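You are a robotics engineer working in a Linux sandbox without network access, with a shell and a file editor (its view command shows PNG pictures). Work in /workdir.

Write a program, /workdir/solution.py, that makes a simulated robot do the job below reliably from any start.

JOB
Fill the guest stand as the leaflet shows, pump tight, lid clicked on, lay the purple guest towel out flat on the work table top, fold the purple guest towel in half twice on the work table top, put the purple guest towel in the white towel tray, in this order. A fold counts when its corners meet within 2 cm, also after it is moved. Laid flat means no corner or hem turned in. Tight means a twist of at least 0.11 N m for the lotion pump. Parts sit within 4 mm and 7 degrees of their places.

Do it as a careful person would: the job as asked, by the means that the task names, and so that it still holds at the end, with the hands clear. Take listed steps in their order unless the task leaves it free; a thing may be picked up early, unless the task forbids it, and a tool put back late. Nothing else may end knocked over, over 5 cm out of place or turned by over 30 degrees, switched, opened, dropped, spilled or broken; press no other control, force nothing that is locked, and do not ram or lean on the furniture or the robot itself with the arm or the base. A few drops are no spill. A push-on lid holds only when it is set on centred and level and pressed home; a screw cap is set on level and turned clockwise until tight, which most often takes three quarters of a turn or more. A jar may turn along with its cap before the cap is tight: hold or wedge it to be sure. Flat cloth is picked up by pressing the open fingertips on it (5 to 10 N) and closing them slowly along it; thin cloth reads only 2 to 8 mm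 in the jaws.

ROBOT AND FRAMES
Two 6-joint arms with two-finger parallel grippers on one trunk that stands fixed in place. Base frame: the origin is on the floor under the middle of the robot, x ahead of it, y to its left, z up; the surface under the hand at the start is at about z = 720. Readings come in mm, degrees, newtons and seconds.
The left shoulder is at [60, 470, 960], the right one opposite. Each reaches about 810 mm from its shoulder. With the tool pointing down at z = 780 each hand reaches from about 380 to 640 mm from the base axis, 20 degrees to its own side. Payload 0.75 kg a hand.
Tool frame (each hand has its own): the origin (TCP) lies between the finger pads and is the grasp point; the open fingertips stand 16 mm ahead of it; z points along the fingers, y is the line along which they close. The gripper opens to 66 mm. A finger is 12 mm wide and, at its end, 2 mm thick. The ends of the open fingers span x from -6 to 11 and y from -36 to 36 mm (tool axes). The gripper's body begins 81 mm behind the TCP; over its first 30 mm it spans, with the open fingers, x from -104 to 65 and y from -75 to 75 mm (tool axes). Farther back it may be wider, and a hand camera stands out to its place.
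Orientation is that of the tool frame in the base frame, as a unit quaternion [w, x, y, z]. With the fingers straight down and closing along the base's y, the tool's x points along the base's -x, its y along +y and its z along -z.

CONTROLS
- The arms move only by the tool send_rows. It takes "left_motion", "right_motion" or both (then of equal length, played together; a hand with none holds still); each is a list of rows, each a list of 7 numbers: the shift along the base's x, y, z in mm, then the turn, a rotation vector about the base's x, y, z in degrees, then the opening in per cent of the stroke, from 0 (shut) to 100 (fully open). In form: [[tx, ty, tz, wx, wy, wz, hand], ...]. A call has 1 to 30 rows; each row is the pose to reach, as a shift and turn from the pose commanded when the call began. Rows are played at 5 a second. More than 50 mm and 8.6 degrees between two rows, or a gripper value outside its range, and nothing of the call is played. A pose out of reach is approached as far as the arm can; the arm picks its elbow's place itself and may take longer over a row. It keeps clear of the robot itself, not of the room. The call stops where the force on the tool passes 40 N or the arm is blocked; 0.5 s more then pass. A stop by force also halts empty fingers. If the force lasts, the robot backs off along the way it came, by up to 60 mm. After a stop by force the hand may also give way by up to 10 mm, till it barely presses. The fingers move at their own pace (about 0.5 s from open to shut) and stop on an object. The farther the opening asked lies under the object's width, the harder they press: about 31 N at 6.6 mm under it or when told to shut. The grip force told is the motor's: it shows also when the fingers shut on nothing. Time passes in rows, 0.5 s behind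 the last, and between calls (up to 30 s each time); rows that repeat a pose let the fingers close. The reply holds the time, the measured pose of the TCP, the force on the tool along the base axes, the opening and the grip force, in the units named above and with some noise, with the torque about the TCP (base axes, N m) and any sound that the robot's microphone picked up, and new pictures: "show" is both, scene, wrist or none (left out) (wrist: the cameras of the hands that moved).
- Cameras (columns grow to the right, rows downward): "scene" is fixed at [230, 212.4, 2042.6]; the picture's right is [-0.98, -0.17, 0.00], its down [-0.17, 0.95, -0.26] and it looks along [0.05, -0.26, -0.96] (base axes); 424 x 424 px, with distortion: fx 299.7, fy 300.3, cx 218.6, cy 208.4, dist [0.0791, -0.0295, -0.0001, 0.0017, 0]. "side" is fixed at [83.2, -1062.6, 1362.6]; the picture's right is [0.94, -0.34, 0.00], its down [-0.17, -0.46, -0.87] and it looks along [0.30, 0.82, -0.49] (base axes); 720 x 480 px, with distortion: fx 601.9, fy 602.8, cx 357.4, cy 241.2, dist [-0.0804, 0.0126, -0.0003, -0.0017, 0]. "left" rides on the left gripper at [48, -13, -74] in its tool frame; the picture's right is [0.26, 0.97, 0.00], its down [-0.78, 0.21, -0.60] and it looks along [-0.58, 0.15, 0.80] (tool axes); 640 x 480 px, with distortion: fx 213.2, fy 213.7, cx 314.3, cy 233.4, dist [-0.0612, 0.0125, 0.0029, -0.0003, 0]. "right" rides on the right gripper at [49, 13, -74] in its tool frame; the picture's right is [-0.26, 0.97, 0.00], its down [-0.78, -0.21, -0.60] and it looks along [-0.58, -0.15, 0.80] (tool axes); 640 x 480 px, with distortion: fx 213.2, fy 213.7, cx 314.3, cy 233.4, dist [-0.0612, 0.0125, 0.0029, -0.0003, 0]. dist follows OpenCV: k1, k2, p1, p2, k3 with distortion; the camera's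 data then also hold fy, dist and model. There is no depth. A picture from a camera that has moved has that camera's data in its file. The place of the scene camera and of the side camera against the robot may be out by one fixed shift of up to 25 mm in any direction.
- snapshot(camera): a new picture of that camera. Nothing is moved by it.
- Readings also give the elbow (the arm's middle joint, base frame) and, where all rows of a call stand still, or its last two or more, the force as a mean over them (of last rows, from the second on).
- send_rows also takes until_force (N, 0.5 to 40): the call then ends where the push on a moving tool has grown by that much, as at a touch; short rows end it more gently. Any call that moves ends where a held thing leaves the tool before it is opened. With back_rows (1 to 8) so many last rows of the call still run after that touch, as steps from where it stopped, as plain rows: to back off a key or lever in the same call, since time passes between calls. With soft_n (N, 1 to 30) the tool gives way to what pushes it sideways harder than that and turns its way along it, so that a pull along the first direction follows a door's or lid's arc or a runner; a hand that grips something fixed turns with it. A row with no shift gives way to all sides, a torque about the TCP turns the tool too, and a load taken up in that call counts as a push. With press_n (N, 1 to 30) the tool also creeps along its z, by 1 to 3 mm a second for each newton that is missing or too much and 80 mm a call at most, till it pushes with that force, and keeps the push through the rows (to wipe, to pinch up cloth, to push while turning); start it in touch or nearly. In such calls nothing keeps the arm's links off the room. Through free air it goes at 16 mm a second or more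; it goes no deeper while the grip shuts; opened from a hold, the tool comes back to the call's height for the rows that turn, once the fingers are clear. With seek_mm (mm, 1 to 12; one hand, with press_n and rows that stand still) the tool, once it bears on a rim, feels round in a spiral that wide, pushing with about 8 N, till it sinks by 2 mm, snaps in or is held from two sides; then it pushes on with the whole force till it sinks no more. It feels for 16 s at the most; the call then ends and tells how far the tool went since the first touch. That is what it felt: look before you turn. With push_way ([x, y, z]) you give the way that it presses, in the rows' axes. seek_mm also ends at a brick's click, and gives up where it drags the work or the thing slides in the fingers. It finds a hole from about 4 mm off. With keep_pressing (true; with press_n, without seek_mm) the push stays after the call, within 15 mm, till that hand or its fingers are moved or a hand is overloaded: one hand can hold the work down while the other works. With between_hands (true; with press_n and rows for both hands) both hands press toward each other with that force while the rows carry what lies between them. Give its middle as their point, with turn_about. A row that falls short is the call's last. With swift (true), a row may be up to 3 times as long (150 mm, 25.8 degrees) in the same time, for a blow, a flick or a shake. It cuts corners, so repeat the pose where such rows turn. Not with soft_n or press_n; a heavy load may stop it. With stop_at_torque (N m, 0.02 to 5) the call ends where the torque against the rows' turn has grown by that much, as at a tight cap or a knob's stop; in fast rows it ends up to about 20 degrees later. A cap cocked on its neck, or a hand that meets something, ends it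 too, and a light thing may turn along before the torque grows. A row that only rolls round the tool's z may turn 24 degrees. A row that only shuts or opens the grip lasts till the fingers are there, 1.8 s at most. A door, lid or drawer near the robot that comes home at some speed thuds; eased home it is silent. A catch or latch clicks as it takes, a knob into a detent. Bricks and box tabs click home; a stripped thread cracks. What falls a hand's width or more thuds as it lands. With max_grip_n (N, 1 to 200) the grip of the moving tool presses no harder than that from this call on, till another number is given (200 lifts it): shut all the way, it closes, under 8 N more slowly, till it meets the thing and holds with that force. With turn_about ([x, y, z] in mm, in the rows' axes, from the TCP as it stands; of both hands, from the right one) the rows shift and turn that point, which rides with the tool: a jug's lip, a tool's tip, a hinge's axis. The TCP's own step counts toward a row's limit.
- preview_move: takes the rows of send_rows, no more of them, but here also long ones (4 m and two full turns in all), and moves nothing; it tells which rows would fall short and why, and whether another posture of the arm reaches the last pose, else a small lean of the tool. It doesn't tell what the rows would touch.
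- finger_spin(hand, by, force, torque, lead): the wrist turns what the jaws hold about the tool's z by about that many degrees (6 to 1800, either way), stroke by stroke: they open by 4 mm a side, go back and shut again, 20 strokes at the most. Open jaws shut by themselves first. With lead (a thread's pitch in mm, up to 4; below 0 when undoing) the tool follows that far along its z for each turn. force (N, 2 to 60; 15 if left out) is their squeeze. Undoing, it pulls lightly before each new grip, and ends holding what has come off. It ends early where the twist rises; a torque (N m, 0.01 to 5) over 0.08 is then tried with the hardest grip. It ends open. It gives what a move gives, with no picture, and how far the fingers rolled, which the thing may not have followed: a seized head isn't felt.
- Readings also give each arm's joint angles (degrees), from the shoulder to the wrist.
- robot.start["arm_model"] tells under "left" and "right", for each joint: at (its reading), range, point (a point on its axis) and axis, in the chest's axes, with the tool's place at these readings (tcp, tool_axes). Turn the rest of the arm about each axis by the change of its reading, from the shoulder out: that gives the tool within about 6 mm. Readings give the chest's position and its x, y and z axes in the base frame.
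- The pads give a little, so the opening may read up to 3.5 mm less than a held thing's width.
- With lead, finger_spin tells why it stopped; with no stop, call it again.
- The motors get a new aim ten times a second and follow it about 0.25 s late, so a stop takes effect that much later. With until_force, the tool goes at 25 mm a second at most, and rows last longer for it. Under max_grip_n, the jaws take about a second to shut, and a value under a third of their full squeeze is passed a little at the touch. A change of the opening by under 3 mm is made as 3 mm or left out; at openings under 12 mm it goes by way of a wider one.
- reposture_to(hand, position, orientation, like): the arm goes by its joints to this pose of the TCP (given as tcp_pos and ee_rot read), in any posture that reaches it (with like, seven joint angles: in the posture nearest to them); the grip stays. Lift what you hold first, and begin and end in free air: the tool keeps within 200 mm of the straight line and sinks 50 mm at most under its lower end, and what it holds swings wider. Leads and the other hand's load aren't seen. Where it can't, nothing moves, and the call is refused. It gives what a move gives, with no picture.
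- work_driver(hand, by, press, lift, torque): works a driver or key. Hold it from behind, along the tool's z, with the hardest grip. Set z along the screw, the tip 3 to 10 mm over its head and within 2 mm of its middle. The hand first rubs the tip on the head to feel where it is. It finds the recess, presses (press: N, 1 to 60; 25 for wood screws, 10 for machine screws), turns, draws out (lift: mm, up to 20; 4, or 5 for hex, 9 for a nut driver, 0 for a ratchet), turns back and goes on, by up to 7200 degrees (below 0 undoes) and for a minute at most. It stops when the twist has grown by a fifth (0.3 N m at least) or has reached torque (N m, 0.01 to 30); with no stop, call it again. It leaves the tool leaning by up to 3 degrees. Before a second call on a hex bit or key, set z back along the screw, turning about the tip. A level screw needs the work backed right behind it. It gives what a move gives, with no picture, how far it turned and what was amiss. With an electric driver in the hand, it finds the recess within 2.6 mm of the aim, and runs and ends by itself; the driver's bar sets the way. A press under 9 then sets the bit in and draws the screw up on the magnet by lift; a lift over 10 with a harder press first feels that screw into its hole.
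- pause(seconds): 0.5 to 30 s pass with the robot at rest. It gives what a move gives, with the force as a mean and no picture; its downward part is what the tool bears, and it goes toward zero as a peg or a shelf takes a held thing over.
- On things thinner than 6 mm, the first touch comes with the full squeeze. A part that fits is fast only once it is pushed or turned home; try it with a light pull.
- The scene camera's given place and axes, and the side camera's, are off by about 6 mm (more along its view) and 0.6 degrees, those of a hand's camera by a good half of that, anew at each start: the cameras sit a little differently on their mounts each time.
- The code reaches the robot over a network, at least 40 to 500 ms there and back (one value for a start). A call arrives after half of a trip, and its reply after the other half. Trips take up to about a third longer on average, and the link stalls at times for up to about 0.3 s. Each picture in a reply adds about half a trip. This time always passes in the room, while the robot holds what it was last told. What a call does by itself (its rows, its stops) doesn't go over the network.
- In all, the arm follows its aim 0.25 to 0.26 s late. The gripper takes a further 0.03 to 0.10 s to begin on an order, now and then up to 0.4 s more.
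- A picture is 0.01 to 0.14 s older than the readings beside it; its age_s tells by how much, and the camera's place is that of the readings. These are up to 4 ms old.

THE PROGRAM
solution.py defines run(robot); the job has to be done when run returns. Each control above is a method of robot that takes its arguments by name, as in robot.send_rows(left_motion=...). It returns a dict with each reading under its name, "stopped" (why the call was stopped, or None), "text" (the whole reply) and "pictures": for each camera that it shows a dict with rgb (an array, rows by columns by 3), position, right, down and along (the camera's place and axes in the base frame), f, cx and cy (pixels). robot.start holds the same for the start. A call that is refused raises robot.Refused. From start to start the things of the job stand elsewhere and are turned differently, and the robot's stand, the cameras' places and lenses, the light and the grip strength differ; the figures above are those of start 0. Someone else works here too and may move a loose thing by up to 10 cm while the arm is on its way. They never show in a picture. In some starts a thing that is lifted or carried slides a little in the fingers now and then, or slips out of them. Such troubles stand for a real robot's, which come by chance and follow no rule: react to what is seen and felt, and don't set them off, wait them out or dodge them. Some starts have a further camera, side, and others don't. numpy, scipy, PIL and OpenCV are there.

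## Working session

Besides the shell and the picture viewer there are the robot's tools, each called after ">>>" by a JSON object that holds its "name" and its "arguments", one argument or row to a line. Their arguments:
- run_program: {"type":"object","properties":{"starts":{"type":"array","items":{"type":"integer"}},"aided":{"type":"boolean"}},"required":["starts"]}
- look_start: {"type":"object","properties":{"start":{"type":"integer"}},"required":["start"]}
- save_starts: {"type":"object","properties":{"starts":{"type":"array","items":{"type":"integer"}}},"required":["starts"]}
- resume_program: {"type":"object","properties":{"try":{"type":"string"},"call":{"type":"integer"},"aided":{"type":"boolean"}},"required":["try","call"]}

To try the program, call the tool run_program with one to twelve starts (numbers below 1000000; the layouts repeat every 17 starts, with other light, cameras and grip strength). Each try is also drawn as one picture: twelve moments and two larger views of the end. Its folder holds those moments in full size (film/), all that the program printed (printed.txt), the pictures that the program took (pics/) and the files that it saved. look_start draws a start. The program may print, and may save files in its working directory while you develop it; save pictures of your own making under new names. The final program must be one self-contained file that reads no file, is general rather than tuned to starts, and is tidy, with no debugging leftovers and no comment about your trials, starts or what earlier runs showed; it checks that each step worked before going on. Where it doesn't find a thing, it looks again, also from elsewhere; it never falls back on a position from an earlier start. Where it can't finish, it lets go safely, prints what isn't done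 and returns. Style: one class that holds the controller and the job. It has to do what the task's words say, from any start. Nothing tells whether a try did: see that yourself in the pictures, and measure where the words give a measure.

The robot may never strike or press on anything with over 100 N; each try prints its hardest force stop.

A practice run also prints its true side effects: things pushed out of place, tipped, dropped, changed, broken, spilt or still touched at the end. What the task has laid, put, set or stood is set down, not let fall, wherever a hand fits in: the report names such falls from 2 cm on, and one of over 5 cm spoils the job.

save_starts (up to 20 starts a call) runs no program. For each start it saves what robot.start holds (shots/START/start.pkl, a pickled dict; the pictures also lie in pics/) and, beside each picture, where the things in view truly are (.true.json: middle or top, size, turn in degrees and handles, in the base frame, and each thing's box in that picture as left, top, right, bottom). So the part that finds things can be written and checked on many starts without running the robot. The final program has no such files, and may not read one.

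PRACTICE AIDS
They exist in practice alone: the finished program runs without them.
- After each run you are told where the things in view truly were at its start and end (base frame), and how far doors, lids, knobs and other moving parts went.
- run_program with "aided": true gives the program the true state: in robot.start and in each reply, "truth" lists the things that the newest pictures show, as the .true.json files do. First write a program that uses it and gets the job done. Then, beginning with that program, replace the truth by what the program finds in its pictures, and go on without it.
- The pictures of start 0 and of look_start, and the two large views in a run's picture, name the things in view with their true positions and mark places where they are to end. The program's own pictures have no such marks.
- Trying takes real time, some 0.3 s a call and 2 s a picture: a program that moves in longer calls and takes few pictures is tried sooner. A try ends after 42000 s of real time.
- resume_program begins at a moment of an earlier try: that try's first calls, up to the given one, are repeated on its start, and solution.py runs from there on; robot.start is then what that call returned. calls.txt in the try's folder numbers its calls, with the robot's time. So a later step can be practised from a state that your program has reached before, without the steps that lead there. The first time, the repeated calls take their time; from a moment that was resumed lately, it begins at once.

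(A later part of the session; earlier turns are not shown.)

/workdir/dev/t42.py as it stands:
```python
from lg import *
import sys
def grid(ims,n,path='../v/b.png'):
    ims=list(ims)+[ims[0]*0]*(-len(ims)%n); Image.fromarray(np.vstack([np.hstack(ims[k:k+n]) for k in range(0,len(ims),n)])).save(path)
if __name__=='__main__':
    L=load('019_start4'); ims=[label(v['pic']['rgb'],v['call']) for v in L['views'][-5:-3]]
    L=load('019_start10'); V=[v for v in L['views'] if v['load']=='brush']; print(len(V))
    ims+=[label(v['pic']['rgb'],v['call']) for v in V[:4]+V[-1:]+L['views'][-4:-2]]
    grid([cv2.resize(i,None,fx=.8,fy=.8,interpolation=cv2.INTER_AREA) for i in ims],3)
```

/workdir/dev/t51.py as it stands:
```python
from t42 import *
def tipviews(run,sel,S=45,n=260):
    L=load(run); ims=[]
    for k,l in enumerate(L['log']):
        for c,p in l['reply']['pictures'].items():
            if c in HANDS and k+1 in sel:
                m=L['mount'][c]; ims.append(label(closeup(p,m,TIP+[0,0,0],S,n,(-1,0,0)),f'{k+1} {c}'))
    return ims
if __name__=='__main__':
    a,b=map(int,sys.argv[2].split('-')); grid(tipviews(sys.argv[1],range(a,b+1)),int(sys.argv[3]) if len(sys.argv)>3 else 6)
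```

>>> {"name": "resume_program", "arguments": {
  "try": "026_start0",
  "call": 84,
  "aided": true
}}

```text
start 0: the program ran to its end; ended at 326 s after 51 calls; force stops 0; side effects: none; picture: runs/027_start0/film.png
truly, at the start (base frame, mm): guest stand middle [510.0, -390.0, 745.0], turned -90.0 degrees; round soap dish middle [369.0, -325.0, 739.0], turned -94.0 degrees; round rose soap middle [304.0, -321.0, 736.0], turned -94.0 degrees; tooth mug middle [365.0, -398.0, 763.0], turned -94.0 degrees; guest toothbrush middle [263.0, -408.0, 736.0], turned -4.0 degrees; lotion flask middle [301.0, -378.0, 763.0], turned -94.0 degrees; cotton wool pot middle [302.0, -439.0, 745.0], turned -94.0 degrees; lotion pump middle [351.0, -479.0, 759.0], turned -94.0 degrees; wooden pot lid middle [478.0, -442.0, 756.0], turned -90.0 degrees; purple guest towel middle [426.0, -70.0, 739.0], its own corners [[344.0, 19.0, 724.0], [419.0, -93.0, 723.0], [344.0, -180.0, 723.0], [556.0, -42.0, 723.0]], 30% lying open; work table top top [600.0, -38.0, 720.0], turned -90.0 degrees; guest towel tray top [456.0, 278.0, 725.0], turned -85.0 degrees; toiletries tray middle [317.0, -397.0, 745.0], turned -94.0 degrees; white towel tray middle [456.0, 278.0, 735.0], turned -85.0 degrees
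truly, at the end (base frame, mm): guest stand middle [510.0, -390.0, 745.0], turned -90.0 degrees; round soap dish middle [369.0, -325.0, 739.0], turned -94.0 degrees; round rose soap middle [304.0, -321.0, 736.0], turned -94.0 degrees; tooth mug middle [365.0, -398.0, 763.0], turned -94.0 degrees; guest toothbrush middle [263.0, -408.0, 736.0], turned -4.0 degrees; lotion flask middle [301.0, -378.0, 763.0], turned -94.0 degrees; cotton wool pot middle [302.0, -439.0, 745.0], turned -94.0 degrees; lotion pump middle [351.0, -479.0, 759.0], turned -94.0 degrees; wooden pot lid middle [478.0, -442.0, 756.0], turned -90.0 degrees; purple guest towel middle [411.0, -77.0, 723.0], its own corners [[574.0, 64.0, 723.0], [508.0, -274.0, 725.0], [250.0, -229.0, 723.0], [314.0, 120.0, 726.0]], 98% lying open; work table top top [600.0, -38.0, 720.0], turned -90.0 degrees; guest towel tray top [456.0, 278.0, 725.0], turned -85.0 degrees; white towel tray middle [456.0, 278.0, 735.0], turned -85.0 degrees; toiletries tray middle [317.0, -397.0, 745.0], turned -94.0 degrees; guest stand leaflet middle [872.0, -249.0, 853.0], turned -94.0 degrees
CRASH TypeError("'NoneType' object is not subscriptable")
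```

```bash
cd /workdir/dev && cut -c1-250 ../runs/027_start0/log.txt | head -12; python3 t51.py 027_start0 1-51 9 2>&1 | tail -2
```

```text
A 11 gap [0.0, 0.0] force [4.0, 7.2] [[1.6, 0.9, 4.5], [-0.3, -0.0, 1.1]] [[533, 101, 723], [507, -251, 723]] [[532, 101, 723], [507, -251, 723]] 0.99
B 19 gap [0.7, 0.0] force [9.5, 15.8] [[1.7, -2.1, 3.5], [-1.2, -0.9, 0.7]] [[544, 95, 723], [511, -249, 723]] [[543, 99, 723], [512, -249, 723]] 1.0
C 27 gap [0.0, 3.0] force [14.0, 19.1] [[-5.1, 6.3, 4.7], [-1.0, -0.3, -0.3]] [[532, 102, 723], [501, -250, 743]] [[549, 94, 723], [502, -256, 725]] 0.99
D 35 gap [0.0, 0.0] force [20.7, 16.1] [[-2.1, -0.6, 3.4], [0.8, 0.1, 0.7]] [[557, 84, 723], [505, -260, 724]] [[555, 84, 723], [497, -263, 724]] 0.98
E 43 gap [3.7, 3.7] force [8.1, 10.4] [[-0.1, -0.8, 5.1], [1.3, -1.1, 1.1]] [[543, 79, 749], [486, -255, 760]] [[564, 77, 723], [503, -267, 727]] 0.99
F 51 gap [0.0, 2.8] force [7.4, 10.9] [[1.8, 0.1, 4.4], [2.2, 1.2, 1.2]] [[580, 60, 723], [499, -259, 744]] [[574, 64, 723], [508, -274, 725]] 0.98
Traceback (most recent call last):
  File "solution.py", line 1735, in dev
    try: body(J, L)
         ~~~~^^^^^^
  File "solution.py", line 1771, in body
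    G[hand] = tool_at(apply(g, TIP), turn(-tilt * np.cross([0, 0, 1], np.r_[across, 0])) @ g[:3, :3])
```

```bash
cd /workdir; wc -l dev/*.py | tail -80
```

```text
    85 dev/arms.py
    11 dev/build.py
    65 dev/cloth.py
   212 dev/core.py
    35 dev/dv.py
    32 dev/e1.py
    15 dev/e2.py
     5 dev/e3.py
     5 dev/e4.py
    33 dev/e5.py
    10 dev/e6.py
    19 dev/e7.py
    53 dev/hooks.py
   277 dev/job_base.py
   627 dev/job_stand.py
   135 dev/job_towel.py
    30 dev/lg.py
  1706 dev/lib.py
    32 dev/mock.py
    25 dev/replay.py
    84 dev/shapes.py
    10 dev/t1.py
    19 dev/t10.py
    18 dev/t11.py
     9 dev/t12.py
    13 dev/t13.py
    16 dev/t14.py
     5 dev/t15.py
    15 dev/t16.py
     4 dev/t17.py
    17 dev/t18.py
    15 dev/t19.py
    16 dev/t2.py
    17 dev/t20.py
    31 dev/t21.py
    10 dev/t22.py
    19 dev/t23.py
    18 dev/t24.py
     4 dev/t25.py
    13 dev/t26.py
    10 dev/t27.py
    41 dev/t28.py
    22 dev/t29.py
    15 dev/t3.py
    12 dev/t30.py
    19 dev/t31.py
    23 dev/t32.py
     9 dev/t33.py
     6 dev/t34.py
     9 dev/t35.py
    13 dev/t36.py
    10 dev/t37.py
    10 dev/t38.py
    13 dev/t39.py
    17 dev/t4.py
    27 dev/t40.py
     4 dev/t41.py
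     9 dev/t42.py
    11 dev/t43.py
     9 dev/t44.py
    12 dev/t45.py
    17 dev/t46.py
     6 dev/t47.py
    11 dev/t48.py
    24 dev/t49.py
    10 dev/t5.py
     8 dev/t50.py
    10 dev/t51.py
    44 dev/t6.py
    38 dev/t7.py
    18 dev/t8.py
    26 dev/t9.py
   221 dev/things.py
    33 dev/vis0.py
  4532 total
```

```bash
cd /workdir/dev; cat cloth.py job_towel.py
```

```text
# ---------------------------------------------------------------- the towel

LONG, SHORT = 355.0, 275.0
CELL = 2.0
GRID = np.stack(np.meshgrid(np.arange(130, 850, CELL), np.arange(-560, 560, CELL), indexing='ij'), -1)


def purple(tint):
    """From 0 to 1: how much of each pixel is the towel's colour."""
    return np.clip(np.minimum((tint[..., 1] + tint[..., 0] - 0.1) / 0.6, (tint[..., 0] + 0.3) / 0.2), 0, 1)


def towel_outline(views, level=TABLE + 3):
    """The towel's outline from above, counterclockwise in steps of CELL, and which of its points border on what no view shows."""
    cloth, weight = np.zeros((2, *GRID.shape[:2]))
    for view in views:
        points = np.dstack([GRID, np.full(GRID.shape[:2], level)])
        pixels = project(view.pic, view.cam, points)
        steep = unit(view.cam[:3, 3] - points)[..., 2] ** 12 * (sample(1 - view.hidden, pixels, cv2.BORDER_CONSTANT) > 0)
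        cloth, weight = cloth + steep * sample(purple(view.tint), pixels), weight + steep
    seen = weight > 0.6 ** 12
    mask = cv2.morphologyEx((seen & (cloth > weight / 2)).astype(np.uint8), cv2.MORPH_CLOSE, np.ones((3, 3), np.uint8))
    contours = cv2.findContours(mask, cv2.RETR_EXTERNAL, cv2.CHAIN_APPROX_NONE)[0]
    if not contours:
        return np.zeros((0, 2)), np.zeros(0, bool)
    columns, rows = max(contours, key=cv2.contourArea)[:, 0].T
    points, unsure = GRID[rows, columns], cv2.dilate(1 - seen.astype(np.uint8), np.ones((5, 5), np.uint8))[rows, columns]
    points = sum(np.roll(points, k, 0) for k in (-1, 0, 1)) / 3
    along = np.r_[0, np.cumsum(np.linalg.norm(np.roll(points, -1, 0) - points, axis=1))]
    even = [np.interp(np.arange(0, along[-1], CELL), along[:-1], v, period=along[-1]) for v in (*points.T, unsure)]
    return np.stack(even[:2], 1), even[2] > 0


def cross(a, b):
    return a[..., 0] * b[..., 1] - a[..., 1] * b[..., 0]


def area_of(outline):
    return cross(outline, np.roll(outline, -1, 0)).sum() / 2


def corners_of(outline, unsure):
    """The outline's corners, each with its place, its two edges' directions, its angle and how cleanly it is cut."""
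    def ahead(steps):
        return np.roll(outline, -steps, 0) - outline

    angles = np.degrees(np.arctan2(cross(ahead(9), ahead(-9)), (ahead(9) * ahead(-9)).sum(1))) % 360
    corners = []
    for k in np.flatnonzero((angles < 130) & (angles <= np.min([np.roll(angles, s) for s in range(-10, 11)], axis=0))):
        sides = [outline[(k + sign * np.arange(3, 19)) % len(outline)] for sign in (1, -1)]
        if unsure[(k + np.arange(-8, 9)) % len(outline)].any():
            continue
        edges = unit([side[-5:].mean(0) - side[:5].mean(0) for side in sides])
        rough = max(np.abs(cross(side - side.mean(0), edge)).max() for side, edge in zip(sides, edges))
        angle = np.degrees(np.arctan2(cross(*edges), edges[0] @ edges[1])) % 360
        blunt, point = 0.0, outline[k]
        if 40 < angle < 140:
            meeting = sides[0].mean(0) + edges[0] * cross(sides[1].mean(0) - sides[0].mean(0), edges[1]) / cross(*edges)
            blunt = np.linalg.norm(meeting - point)
            point = meeting if blunt < 6 else point
        if angle < 135:
            corners.append(SimpleNamespace(point=point, edges=edges, inward=unit(edges.sum(0)), angle=angle, flaw=rough + blunt))
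    return corners

    # ------------------------------------------------------------ handling cloth

    def stand_by(self, hand):
        self.travel(hand, tool_at([330, 360 * SIDE[hand], TABLE + 260], tool_axes()), STROKE)

    def free_band(self):
        """The middle of the towel's near edge when it lies flat between the trays, and how wide the gap is there."""
        near = max(PEDESTAL[0] + 90, self.top_of('blue tray')[:, 0].min())
        tops = [np.r_[self.top_of('blue tray'), self.top_of('stand')], self.top_of('white tray')]
        right, left = (top[np.abs(top[:, 0] - near - SHORT / 2) < SHORT / 2 + 25, 1] for top in tops)
        right, left = right.max(initial=-400), left.min(initial=400)
        half = min(LONG / 2 + 45, (left - right) / 2)
        return np.array([near, np.clip(-60, right + half, left - half)]), left - right

    def see_towel(self, hand, point, level=TABLE + 3):
        """The towel's outline and corners, from as many views as it takes to see all of it."""
        self.stand_by(OTHER[hand])
        views, spot = [], np.array(point[:2])
        for heading in (0, 20, -20, 40, 0):
            views.append(self.look_down(hand, spot, 320, heading * -SIDE[hand]))
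            outline, unsure = towel_outline(views, level)
            if len(outline) > 100 and not unsure.any():
                break
            spot = outline[unsure].mean(0) + [25, 0] if len(outline) > 100 else point[:2] + turn([0, 0, 100 * len(views)])[:2, 0] * 130
        if len(outline) < 100:
            raise Trouble('the towel was not found')
        views[-1].tag = len(views)
        show_corners(outline, corners_of(outline, unsure))
        return outline, corners_of(outline, unsure)

    def cloth_grasp(self, hand, point, heading, leeway=20.0, points=()):
        """The pose with both fingertips down on point that closes about across heading; None if there is none."""
        bearing, options = self.bearing(hand, point), []
        points = np.concatenate([self.obstacles(), self.top_of('blue tray', 8.0), np.reshape(points, (-1, 3))])
        for way in heading + np.arange(-180, 180, 15):
            off, outward = abs(wrap(way - heading, 180)), wrap(way - bearing)
            options += [(off / leeway + abs(lean) / 15 + abs(outward) / 90, way, lean) for lean in range(-24, 41, 8)
                        if off <= 3 * leeway and abs(outward) < 150]
        for _, way, lean in sorted(options):
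            pose = tool_at(np.r_[point[:2], TABLE + 3], tool_axes(way, lean))
            wrist = pose[:3, 3] - 200 * pose[:3, 2] - self.arm[hand]['points'][0]
            if np.hypot(*wrist[:2]) < 610 and room_between(hand_boxes(hand, 40), lifted(pose, 5), points) > 6 and \
                    all(self.room_in_joints(hand, lifted(pose, up)) > 3 for up in (-10, 70)):
                return pose
        return None

    def corner_grasp(self, hand, corner, toward, points=()):
        """A grasp and an opening for a corner: on the hem that leads toward a point if it lies clean, else round its tip."""
        if abs(corner.angle - 90) < 20 and corner.flaw < 7:
            along, across = sorted(corner.edges, key=lambda edge: edge @ (corner.point - toward))
            grasp = self.cloth_grasp(hand, corner.point + 11 * along + 7 * across, angle_of(along), 10, points)
            if grasp is not None:
                return grasp, 26
        return self.cloth_grasp(hand, corner.point + 17 * corner.inward, angle_of(corner.inward), 25, points), 40

    def aloft(self, hand, point, heading):
        """The pose with the fingertips at point that leans away from the shoulder as little as its reach allows."""
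        out = turn([0, 0, self.bearing(hand, point)])
        for lean in range(0, 90, 5):
            pose = tool_at(point, turn(-lean * out[:, 1]) @ tool_axes(heading))
            if self.room_in_joints(hand, pose) > 6:
                break
        return pose

    def tips(self, hand):
        return apply(self.pose(hand), TIP)

    def press_cloth(self, poses, force, **options):
        """Bring the fingertips down on the cloth, and press."""
        self.glide({hand: frame(self.pressing(hand, pose[:3, 3] + [0, 0, 2], force), pose[:3, :3]) for hand, pose in poses.items()},
                   speed=30, touch=True, **options)

    def pinch(self, hand, corner, grasp, opening):
        """Take up the cloth at a corner; tells whether it is held."""
        self.travel(hand, lifted(grasp, 75), STROKE, show=True)
        near = [c.point - corner.point for c in corners_of(*towel_outline([self.look(hand)]))]
        shift = min(near, key=np.linalg.norm, default=np.zeros(2))
        say('  pinch', hand, corner.point, shift, 'heading', round(heading_of(grasp)), 'lean', round(np.degrees(np.arccos(-grasp[2, 2]))))
        grasp = nudged(grasp, np.r_[shift * (np.linalg.norm(shift) < 20), 0, 0, 0, 0])
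        self.move(hand, lifted(grasp, 12), opening, speed=80)
        self.settle(hand, lifted(grasp, 10), 3.0, 2)
        self.press_cloth({hand: grasp}, 5, show=True)
        say('  pressed', self.tips(hand) - apply(grasp, TIP), self.reply[hand + '_force'])
        self.grip({hand: 0}, 8, show='wrist')
        self.move(hand, lifted(self.pose(hand), 15), speed=40, show=True)
        say('  closed', self.tips(hand) - apply(grasp, TIP), self.gap(hand))
        return self.gap(hand) > 1.5

    def carry_both(self, stops, headings, **options):
        """Move both hands through stops: the middle between them, their distance along y and their height."""
        return self.glide({hand: [self.aloft(hand, np.r_[middle[0], middle[1] + SIDE[hand] * span / 2, TABLE + height], headings[hand])
                                  for middle, span, height in stops] for hand in HANDS}, **options)

    def span(self):
        return np.linalg.norm(self.tips('left') - self.tips('right'))

    def best_pair(self, corners):
        """The two corners, with a grasp for each, that are most likely the ends of a long edge; None if no two can be taken."""
        def cost(pair):
            return sum(c.flaw + max((c.angle - 100) / 3, (80 - c.angle) / 12, 0) for c in pair) + \
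                abs(np.linalg.norm(pair[0].point - pair[1].point) - LONG) / 12

        for pair in sorted(((a, b) for a in corners for b in corners if a.point[1] - b.point[1] > 60), key=cost):
            left = self.corner_grasp('left', pair[0], pair[1].point)
            if left[0] is not None and np.linalg.norm(pair[0].point - pair[1].point) > 170:
                taken = np.concatenate([hand_points('left', lifted(left[0], up)) for up in (-60, 0, 40)])
                right = self.corner_grasp('right', pair[1], pair[0].point, taken)
                if right[0] is not None:
                    return {'left': (pair[0], *left), 'right': (pair[1], *right)}
        return None

    def spread(self):
        """With the towel in both hands: lift it, pull it taut and draw it down onto the table, toward the robot."""
        headings, span, (near, gap) = {'left': -90, 'right': 90}, max(self.span() - 30, 190), self.free_band()
        middle = near + [150, 0]
        self.glide({hand: lifted(self.pose(hand), 100) for hand in HANDS})
        self.carry_both([(middle, span, 340)], headings, speed=100)
        peek(self, self.robot, 'up')
        for span in np.arange(span + 15, 420, 15):
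            self.carry_both([(middle, span, 340)], headings, speed=40, touch=True)
            say('  span', round(span), round(self.span() - span, 1), self.reply['left_force'], self.reply['right_force'], self.gap('left'), self.gap('right'))
            if self.span() - span < -6 or min(map(self.gap, HANDS)) < 1.5:
                break
        peek(self, self.robot, 'taut')
        span = self.span() - 4
        hang, last = min(LONG, LONG * SHORT / (span + 30)), min(span, max(gap - 100, LONG - 15))
        self.carry_both([(near + [hang + 20, 0], span, hang + 15)], headings, speed=80)
        self.call('pause', seconds=1)
        peek(self, self.robot, 'far')
        self.carry_both([(near + [65, 0], span, 45), (near + [15, 0], last, 9)], headings, speed=80, show=True)
        peek(self, self.robot, 'laid')
        self.grip({hand: 30 for hand in HANDS}, 4, show='wrist')
        self.glide({hand: lifted(self.pose(hand), 60) for hand in HANDS}, show=True)
        peek(self, self.robot, 'free')
```

```bash
cd /workdir/dev; cat job_base.py hooks.py build.py
```

```text
# ---------------------------------------------------------------- the job

class Trouble(Exception):
    """A step that could not be done."""


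class Slipped(Trouble):
    """The load is no longer in the fingers."""


class Job:
    """Drives both arms, keeps an estimate of where they and the things are, and does the job.

    The estimate is a Kalman filter. Per arm it holds six joint offsets, a shift and a small error
    that changes with posture; per board (the stand and the trays) its place and turn on the table."""

    DRIFT = np.array([1.0, 1.0, 1.0, 0.25, 0.25, 0.25])
    PLAY, CREEP = 0.1, 0.01

    def __init__(self, robot):
        self.robot, self.reply = robot, robot.start
        self.arm = {hand: arm_of(robot.start, hand) for hand in HANDS}
        self.q = {hand: self.arm[hand]['at'] for hand in HANDS}
        self.opening = {hand: STROKE for hand in HANDS}
        self.part = {'left': np.arange(15), 'right': 15 + np.arange(15)}
        self.part.update({name: 30 + 3 * k + np.arange(3) for k, name in enumerate(BOARDS)})
        self.state, self.cov = np.zeros(39), np.eye(39)
        self.known, self.empty = set(), {'dish', 'flask', 'mug', 'socket'}
        self.table = {hand: np.array([200.0, 160, 100]) for hand in HANDS}
        self.trail = {hand: TRAIL.copy() for hand in HANDS}
        self.trail_cov = {hand: TRAIL_SPREAD[:, None] ** 2 * np.eye(4) for hand in HANDS}
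        self.aim, self.goal, self.stands, self.load, self.in_hand = {}, {}, {}, None, None
        self.mount, self.fresh, self.heard = {}, dict(robot.start['pictures']), ''
        for hand in HANDS:
            self.first_guess(hand)
            self.take(robot.start, hand)
            self.lose_aim(hand)
            self.fit_mount(hand, robot.start['pictures'][hand])

    # ------------------------------------------------------------ where the hands are

    def first_guess(self, hand):
        """The joints may be off by degrees, but over the table the tool's place is off by millimetres only."""
        arm = self.arm[hand]
        q, _ = arm_joints(arm, frame([440, 250 if hand == 'left' else -300, 820], tool_axes()), arm['at'], 30)
        mix = np.eye(15)
        mix[6:9, :6] = -arm_pose(arm, q)[1][:3]
        spread = np.r_[[1.8] * 6, [3.5] * 3, self.DRIFT]
        self.cov[np.ix_(self.part[hand], self.part[hand])] = mix @ np.diag(spread ** 2) @ mix.T

    def reading(self, hand):
        w, x, y, z = self.reply[hand + '_ee_rot']
        return frame(self.reply[hand + '_tcp_pos'], Rotation.from_quat([x, y, z, w]).as_matrix())

    def take(self, reply, hand):
        self.reply = reply
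        q, _ = arm_joints(self.arm[hand], self.reading(hand), np.array(reply[hand + '_joint angles'])[JOINTS])
        kept, drift = np.exp(-np.linalg.norm(q - self.q[hand]) / 60), self.part[hand][9:]
        self.state[drift] *= kept
        self.cov[drift] *= kept
        self.cov[:, drift] *= kept
        self.cov[drift, drift] += (1 - kept ** 2 + self.PLAY * (kept < 0.999)) * self.DRIFT ** 2
        self.cov[range(30, 39), range(30, 39)] += self.CREEP * np.tile([1, 1, 0.1], 3) * (kept < 0.999)
        self.trail_cov[hand][:, 0, 0] += 0.002 * (kept < 0.999) + 0.25 * (1 - kept) ** 2
        self.q[hand] = q

    def error_rows(self, hand, q):
        """The rows that give, from the state, how far the tool lies from its reading at q."""
        rows = np.zeros((6, len(self.state)))
        rows[:, self.part[hand]] = np.c_[arm_pose(self.arm[hand], q)[1], np.eye(6, 3), np.eye(6)]
        return rows

    def pose(self, hand):
        """Where the tool truly is."""
        return nudged(arm_pose(self.arm[hand], self.q[hand])[0], self.error_rows(hand, self.q[hand]) @ self.state)

    def joints_for(self, hand, goal, q=None):
        """The readings at which the tool truly is at goal, and the room they leave to their limits."""
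        q = self.q[hand] if q is None else q
        for _ in range(2):
            error = self.error_rows(hand, q) @ self.state
            q, room = arm_joints(self.arm[hand], nudged(goal, -error), q)
        return q, room

    def gap(self, hand):
        return self.reply[hand + '_opening']

    def push(self, hand):
        """How hard the hand presses down, in newtons."""
        return self.reply.get(hand + '_mean force', self.reply[hand + '_force'])[2]

    # ------------------------------------------------------------ moving

    def call(self, control, **arguments):
        reply = getattr(self.robot, control)(**arguments)
        self.fresh = dict(reply.get('pictures') or {})
        self.heard += ''.join(line for line in reply['text'].splitlines() if line.startswith('heard'))
        for hand in HANDS:
            self.take(reply, hand)
        return reply

    def glide(self, paths, openings=None, speed=150.0, show=False, touch=False, pressed=False, **options):
        """Move hands through lists of true poses, together; returns why the robot stopped, or None.

        While a joint moves it is commanded ahead by as much as it trails, which is learnt on the way.
        With touch the path may end inside something, which the soft arm then presses on; pressed paths
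        go on from where the last one ended and are commanded as they are."""
        paths = {hand: [self.goal[hand] if pressed else self.pose(hand)] + list(np.reshape(path, (-1, 4, 4)))
                 for hand, path in paths.items()}
        legs = np.array([[offset(b, a) for a, b in zip(path, path[1:])] for path in paths.values()])
        legs = np.maximum(np.linalg.norm(legs[..., :3], axis=2) / speed, np.linalg.norm(legs[..., 3:], axis=2) / 27)
        knots = np.r_[0, np.cumsum(legs.max(0) + 1e-3)]
        count = int(np.ceil(5 * knots[-1] + min(2.0, 10 * knots[-1])))
        pace = np.minimum(np.minimum(np.arange(count) + 1, count - np.arange(count)), 3.0)
        times = knots[-1] * np.cumsum(pace) / pace.sum()
        commands, ends, sizes = {}, {}, dict(self.opening)
        for hand, path in paths.items():
            q, way, aims = self.q[hand], np.zeros(6), [self.aim[hand]]
            for pose in along_path(path, knots, times):
                before, q = q, self.joints_for(hand, pose, q)[0]
                way = np.clip(way + (q - before) / 0.08, -1, 1) * (not pressed)
                aims.append(self.aim_for(hand, q, way))
            ends[hand], self.goal[hand] = (aims[-1], way, self.aim_for(hand, q, 0 * way)), path[-1]
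            commands[hand] = [arm_pose(self.arm[hand], aim)[0] for aim in aims + [ends[hand][2]]]
        self.opening.update(openings or {})
        for rows in np.array_split(np.arange(1, count + 2), count // 28 + 1):
            motions = {}
            for hand in paths:
                size = np.interp(rows, [0, count], [sizes[hand], self.opening[hand]]) * 100 / STROKE
                motions[hand + '_motion'] = self.rows_for([commands[hand][k] for k in np.r_[rows[0] - 1, rows]], size)
            reply = self.call('send_rows', show='wrist' if show and rows[-1] > count else 'none', **motions, **options)
            if reply['stopped']:
                self.lose_aim(*paths)
                return reply['stopped']
        for hand, (aim, way, self.aim[hand]) in ends.items():
            if not touch and np.linalg.norm(offset(self.goal[hand], self.pose(hand))[:3]) > 25:
                self.lose_aim(hand)
            elif not touch:
                self.learn_trail(hand, aim, way)
        return None

    def aim_for(self, hand, q, way):
        """The command under which the joints come to q, moving this way."""
        return q + (trail_terms(self.arm[hand], q, way) * self.trail[hand]).sum(1)

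    def learn_trail(self, hand, aim, way):
        terms, cov = trail_terms(self.arm[hand], self.q[hand], way), self.trail_cov[hand]
        for j in np.flatnonzero(np.abs(way) > 0.99):
            gain = cov[j] @ terms[j] / (terms[j] @ cov[j] @ terms[j] + 0.14 ** 2)
            self.trail[hand][j] += gain * np.clip(aim[j] - self.q[hand][j] - terms[j] @ self.trail[hand][j], -1.5, 1.5)
            cov[j] -= np.outer(gain, terms[j] @ cov[j])

    def lose_aim(self, *hands):
        """The robot has chosen the command itself; take it to lie where the arm rests."""
        for hand in hands:
            self.aim[hand], self.goal[hand] = self.aim_for(hand, self.q[hand], np.zeros(6)), self.pose(hand)
            self.trail_cov[hand][:, 0, 0] += TRAIL_SPREAD[:, 0] ** 2

    @staticmethod
    def rows_for(poses, sizes):
        """Rows that lead from the first pose through the others, within the limits on a row's length and turn."""
        rows, last = [], poses[0]
        for pose, size in zip(poses[1:], sizes):
            step = offset(pose, last)
            last = nudged(last, step / max(1.0, np.linalg.norm(step[:3]) / 49, np.linalg.norm(step[3:]) / 8.4))
            rows.append([*offset(last, poses[0]).tolist(), float(size)])
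        return rows

    def move(self, hand, path, opening=None, **options):
        return self.glide({hand: path}, None if opening is None else {hand: opening}, **options)

    def settle(self, hand, goal, within=0.6, tries=4):
        """Correct the hand until it is at goal."""
        for _ in range(tries):
            error = offset(goal, self.pose(hand))
            if np.linalg.norm(error * [1, 1, 0.5, 1, 1, 0.5]) < within:
                break
            self.move(hand, goal, speed=40)

    def grip(self, openings, rows=3, **options):
        """Change the hands' openings over so many rows, with the arms still."""
        motions = {hand + '_motion': [[0.0] * 6 + [float(s) * 100 / STROKE]
                                      for s in np.r_[np.linspace(self.opening[hand], size, rows + 1)[1:], size]]
                   for hand, size in openings.items()}
        self.opening.update(openings)
        return self.call('send_rows', **motions, **options)

    # ------------------------------------------------------------ looking

    def fit_mount(self, hand, pic):
        """Find the camera's true place on the hand from the edges of the fingers."""
        given, edges = inverse(self.reading(hand)) @ camera_pose(pic), finger_edges(self.gap(hand))
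        dark = np.ones(len(edges), bool), np.tile([-1.0, 0, 0], (len(edges), 1))
        change = fit_edges(lab_image(pic['rgb']), lambda x: project(pic, nudged(given, x), edges), lambda x, c: dark,
                           np.zeros(6), [2.5] * 3 + [0.3] * 3, [24, 14, 8, 4, 2])[0]
        self.mount[hand] = nudged(given, change)

    def look(self, hand):
        """A view from the hand's camera, with the estimate brought up to date from the boards in it."""
        pic = self.fresh.pop(hand, None) or self.robot.snapshot(camera=hand)['pictures'][hand]
        view = SimpleNamespace(pic=pic, lab=lab_image(pic['rgb']), cam=self.pose(hand) @ self.mount[hand],
                               hidden=finger_mask(pic, self.mount[hand], self.gap(hand)), hand=hand)
        colour = table_colour(pic, view.cam, view.hidden)
        if colour is not None:
            self.table[hand] = colour
        view.tint = tint_of(pic['rgb'], self.table[hand])
        view.covered = view.hidden | self.load_mask(view)
        for name in sorted(self.known):
            self.sight(view, name)
        return view

    def board(self, name):
        return board_pose(self.state[self.part[name]])

    def fit_board(self, view, name, state, cov):
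        """Fit a board's outline in a view; gives the new state and covariance, the share of its edges
        that were found and how many those are."""
        rows = np.r_[self.error_rows(view.hand, self.q[view.hand]), np.eye(len(state))[self.part[name]]]
        start, spread = rows @ state, rows @ cov @ rows.T
        read = arm_pose(self.arm[view.hand], self.q[view.hand])[0]

        def camera(x):
            return inverse(board_pose(x[6:])) @ nudged(read, x[:6]) @ self.mount[view.hand]

        chords, contrast = board_outline(name, camera(start)[:3, 3], self.empty)
        pixels = project(view.pic, camera(start), chords[:, 0])
        free = ~blocked(apply(board_pose(start[6:]), chords[:, 0]), view.cam[:3, 3], self.cylinders()) & \
            (np.linalg.norm(chords[:, 0] - camera(start)[:3, 3], axis=1) < 480)
        shown = free & (sample(1 - view.covered, pixels, cv2.BORDER_CONSTANT) > 0)
        if shown.sum() < 30:
            return state, cov, 0.0, 0
        doubt = np.sqrt(sum((project(view.pic, camera(start + 0.1 * e), chords[shown, 0]) - pixels[shown]) ** 2
                            for e in np.linalg.cholesky(spread).T).sum(1)) / 0.1
        reaches = [r for r in (30, 20, 12, 8) if r < 4 * np.median(doubt)] + [5, 3]
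        x, left, seen, miss = fit_edges(view.lab, lambda x: project(view.pic, camera(x), chords),
                                        lambda x, c: (free & (sample(view.covered, c[:, 0]) == 0), contrast),
                                        start, spread, reaches)
        if seen.sum() < 30:
            return state, cov, 0.0, 0
        gain = cov @ rows.T @ np.linalg.inv(spread)
        found = miss[seen] < 1.0
        return state + gain @ (x - start), cov - gain @ (spread - left) @ gain.T, found.mean(), found.sum()

    def adopt(self, view, state, cov):
        self.state, self.cov = state, (cov + cov.T) / 2
        view.cam = self.pose(view.hand) @ self.mount[view.hand]

    def sight(self, view, name):
        """Update the estimate from a board; where it fits poorly, the arm or the board may have shifted."""
        state, cov, share, found = self.fit_board(view, name, self.state, self.cov)
        if found and share < 0.75:
            wider, loose = self.cov.copy(), np.r_[self.part[view.hand][9:], self.part[name]]
            wider[loose, loose] += np.r_[3 * self.DRIFT, 2.5, 2.5, 0.8] ** 2
            again = self.fit_board(view, name, self.state, wider)
            if again[2] > share + 0.12:
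                state, cov, share, found = again
        if share > 0.55:
            self.adopt(view, state, cov)
        elif found:
            self.find_board(view, name, 0.75, 70)

    def find_board(self, view, name, least=0.6, edges=30):
        """Search a view for a board, wherever it stands; tells whether it was found."""
        part, fits = self.part[name], []
        for guess in board_guesses(name, view):
            state, cov = self.state.copy(), self.cov.copy()
            state[part], cov[part], cov[:, part] = guess, 0, 0
            cov[part, part] = np.array([20.0, 20.0, 6.0]) ** 2
            fits.append(self.fit_board(view, name, state, cov))
        state, cov, share, found = max(fits, key=lambda fit: fit[3])
        if share < least or found < edges:
            return False
        self.adopt(view, state, cov)
        self.known.add(name)
        return True


# ================================================================ development only
import pickle, time, traceback
np.set_printoptions(suppress=True, linewidth=200, precision=1)
class Logged:
    def __init__(s, robot):
        s.robot, s.start, s.Refused, s.log, s.job, s.truth = robot, robot.start, robot.Refused, [], None, {}
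        s.note(robot.start)
    def note(s, r):
        for t in r.get('truth') or []: s.truth[t['name']] = t
    def __getattr__(s, name):
        f = getattr(s.robot, name)
        def g(**k):
            r = f(**k); s.note(r)
            light = dict(r); light['pictures'] = {c: {a: b for a, b in p.items() if a != 'rgb'} for c, p in (r.get('pictures') or {}).items()}
            s.log.append({'name': name, 'args': k, 'reply': light}); return r
        return g
def say(*a): print(*a, file=open('log.txt', 'a'))
def dev(robot, body):
    L = Logged(robot); views = []; L.marks, L.first, L.side = {}, 0, 'side' in robot.start['pictures']
    if SAVED:
        import base64; d, L.first, L.side, L.truth = pickle.loads(base64.b64decode(SAVED)); J = Job.__new__(Job); J.__dict__.update(d, robot=L)
    else: J = Job(L)
    look = J.look
    def spy(hand, *a, **k):
        v = look(hand, *a, **k); views.append((len(L.log), hand, v, J.pose(hand), J.gap(hand), dict(L.truth))); v.more = dict(boards={b: J.board(b) for b in BOARDS}, load=J.load, in_hand=J.in_hand, stands=dict(J.stands)); return v
    J.look = spy
    try: body(J, L)
    except Exception as e: print('CRASH', repr(e)); say(traceback.format_exc())
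    pickle.dump(L.marks, open('marks.pkl', 'wb'))
    V = [dict(call=n, hand=h, cam=v.cam, pose=p, gap=g, truth=t, tag=getattr(v, 'tag', None), **v.more,
              pic={a: b for a, b in v.pic.items() if a != 'rgb'}) for n, h, v, p, g, t in views]
    pickle.dump(dict(start=robot.start, log=L.log, views=V, state=J.state, cov=J.cov, mount=J.mount, table=J.table, opening=J.opening,
                     known=J.known), open('log.pkl', 'wb'))
NAMES = {'mug': 'tooth mug', 'flask': 'lotion flask', 'pot': 'cotton wool pot', 'dish': 'round soap dish', 'soap': 'round rose soap', 'pump': 'lotion pump', 'lid': 'wooden pot lid', 'brush': 'guest toothbrush', 'towel': 'purple guest towel', 'stand': 'guest stand'}
def rel(L, n):
    if NAMES[n] not in L.truth: return ''
    t, s = L.truth[NAMES[n]], L.truth['guest stand']; p = apply(inverse(board_pose([*s['centre'][:2], s['yaw'] + 90])), [*t['centre'][:2], t['foot_top_z'][0]])
    return 'TRUE %s %s tilt %s yaw %s' % (n, p.round(), t['tilt'], t['yaw'])
def extra(r): return [x[:150] for x in r['text'].split('\n') if not x.startswith(('left', 'chest', 'right_', 'right joints', 'time', 'pictures', 'truth'))]
def tw(L):
    t = L.truth['purple guest towel']; return np.array(t['own_corners']), t['lies_open'], t['top_z']
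def peek(J, L, tag, cam='side'):
    L.snapshot(camera=cam if L.side else 'scene'); c, o, z = tw(L); say(tag, len(L.log), '(%d)' % mark(J, L), c.round().astype(int).tolist(), o, z, 'gap', J.gap('left'), J.gap('right'))
def mark(J, L):
    d = {k: v for k, v in J.__dict__.items() if k not in ('robot', 'look')}; d['fresh'] = {}; d['reply'] = {k: v for k, v in J.reply.items() if k != 'pictures'}
    n = L.first + len(L.log); L.marks[n] = pickle.dumps((d, n, L.side, L.truth)); return n
def calib(J):
    v = J.look('right'); J.find_board(v, 'blue tray'); J.find_board(v, 'stand')
    J.look_down('right', J.board('blue tray')[:3, 3]); J.look_down('right', J.board('stand')[:3, 3], 220, 40)
    J.locate_board('left', 'white tray', [420, 280]); J.look_down('left', J.board('white tray')[:2, 3] + [-30, -130], 230, -50)
def show_corners(o, cs): say('outline', round(area_of(o) / LONG / SHORT, 2), [(c.point.round().astype(int).tolist(), round(c.angle), round(c.flaw)) for c in cs])
import sys,os,pickle,base64
parts=['core.py','arms.py','shapes.py','things.py','cloth.py','job_base.py','job_stand.py','job_towel.py','job_main.py']
os.chdir('/workdir/dev')
src=''.join(open(p).read() for p in parts if os.path.exists(p))
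open('lib.py','w').write(src)
if len(sys.argv)>1:
    saved='SAVED = None\n'
    if len(sys.argv)>2:
        run,n=sys.argv[2].split(':'); saved='SAVED = %r\n'%base64.b64encode(pickle.load(open(f'../runs/{run}/marks.pkl','rb'))[int(n)])
    tail='' if sys.argv[1]=='final' else open('hooks.py').read()+saved+open(sys.argv[1]).read()
    open('../solution.py','w').write(src+tail)
```

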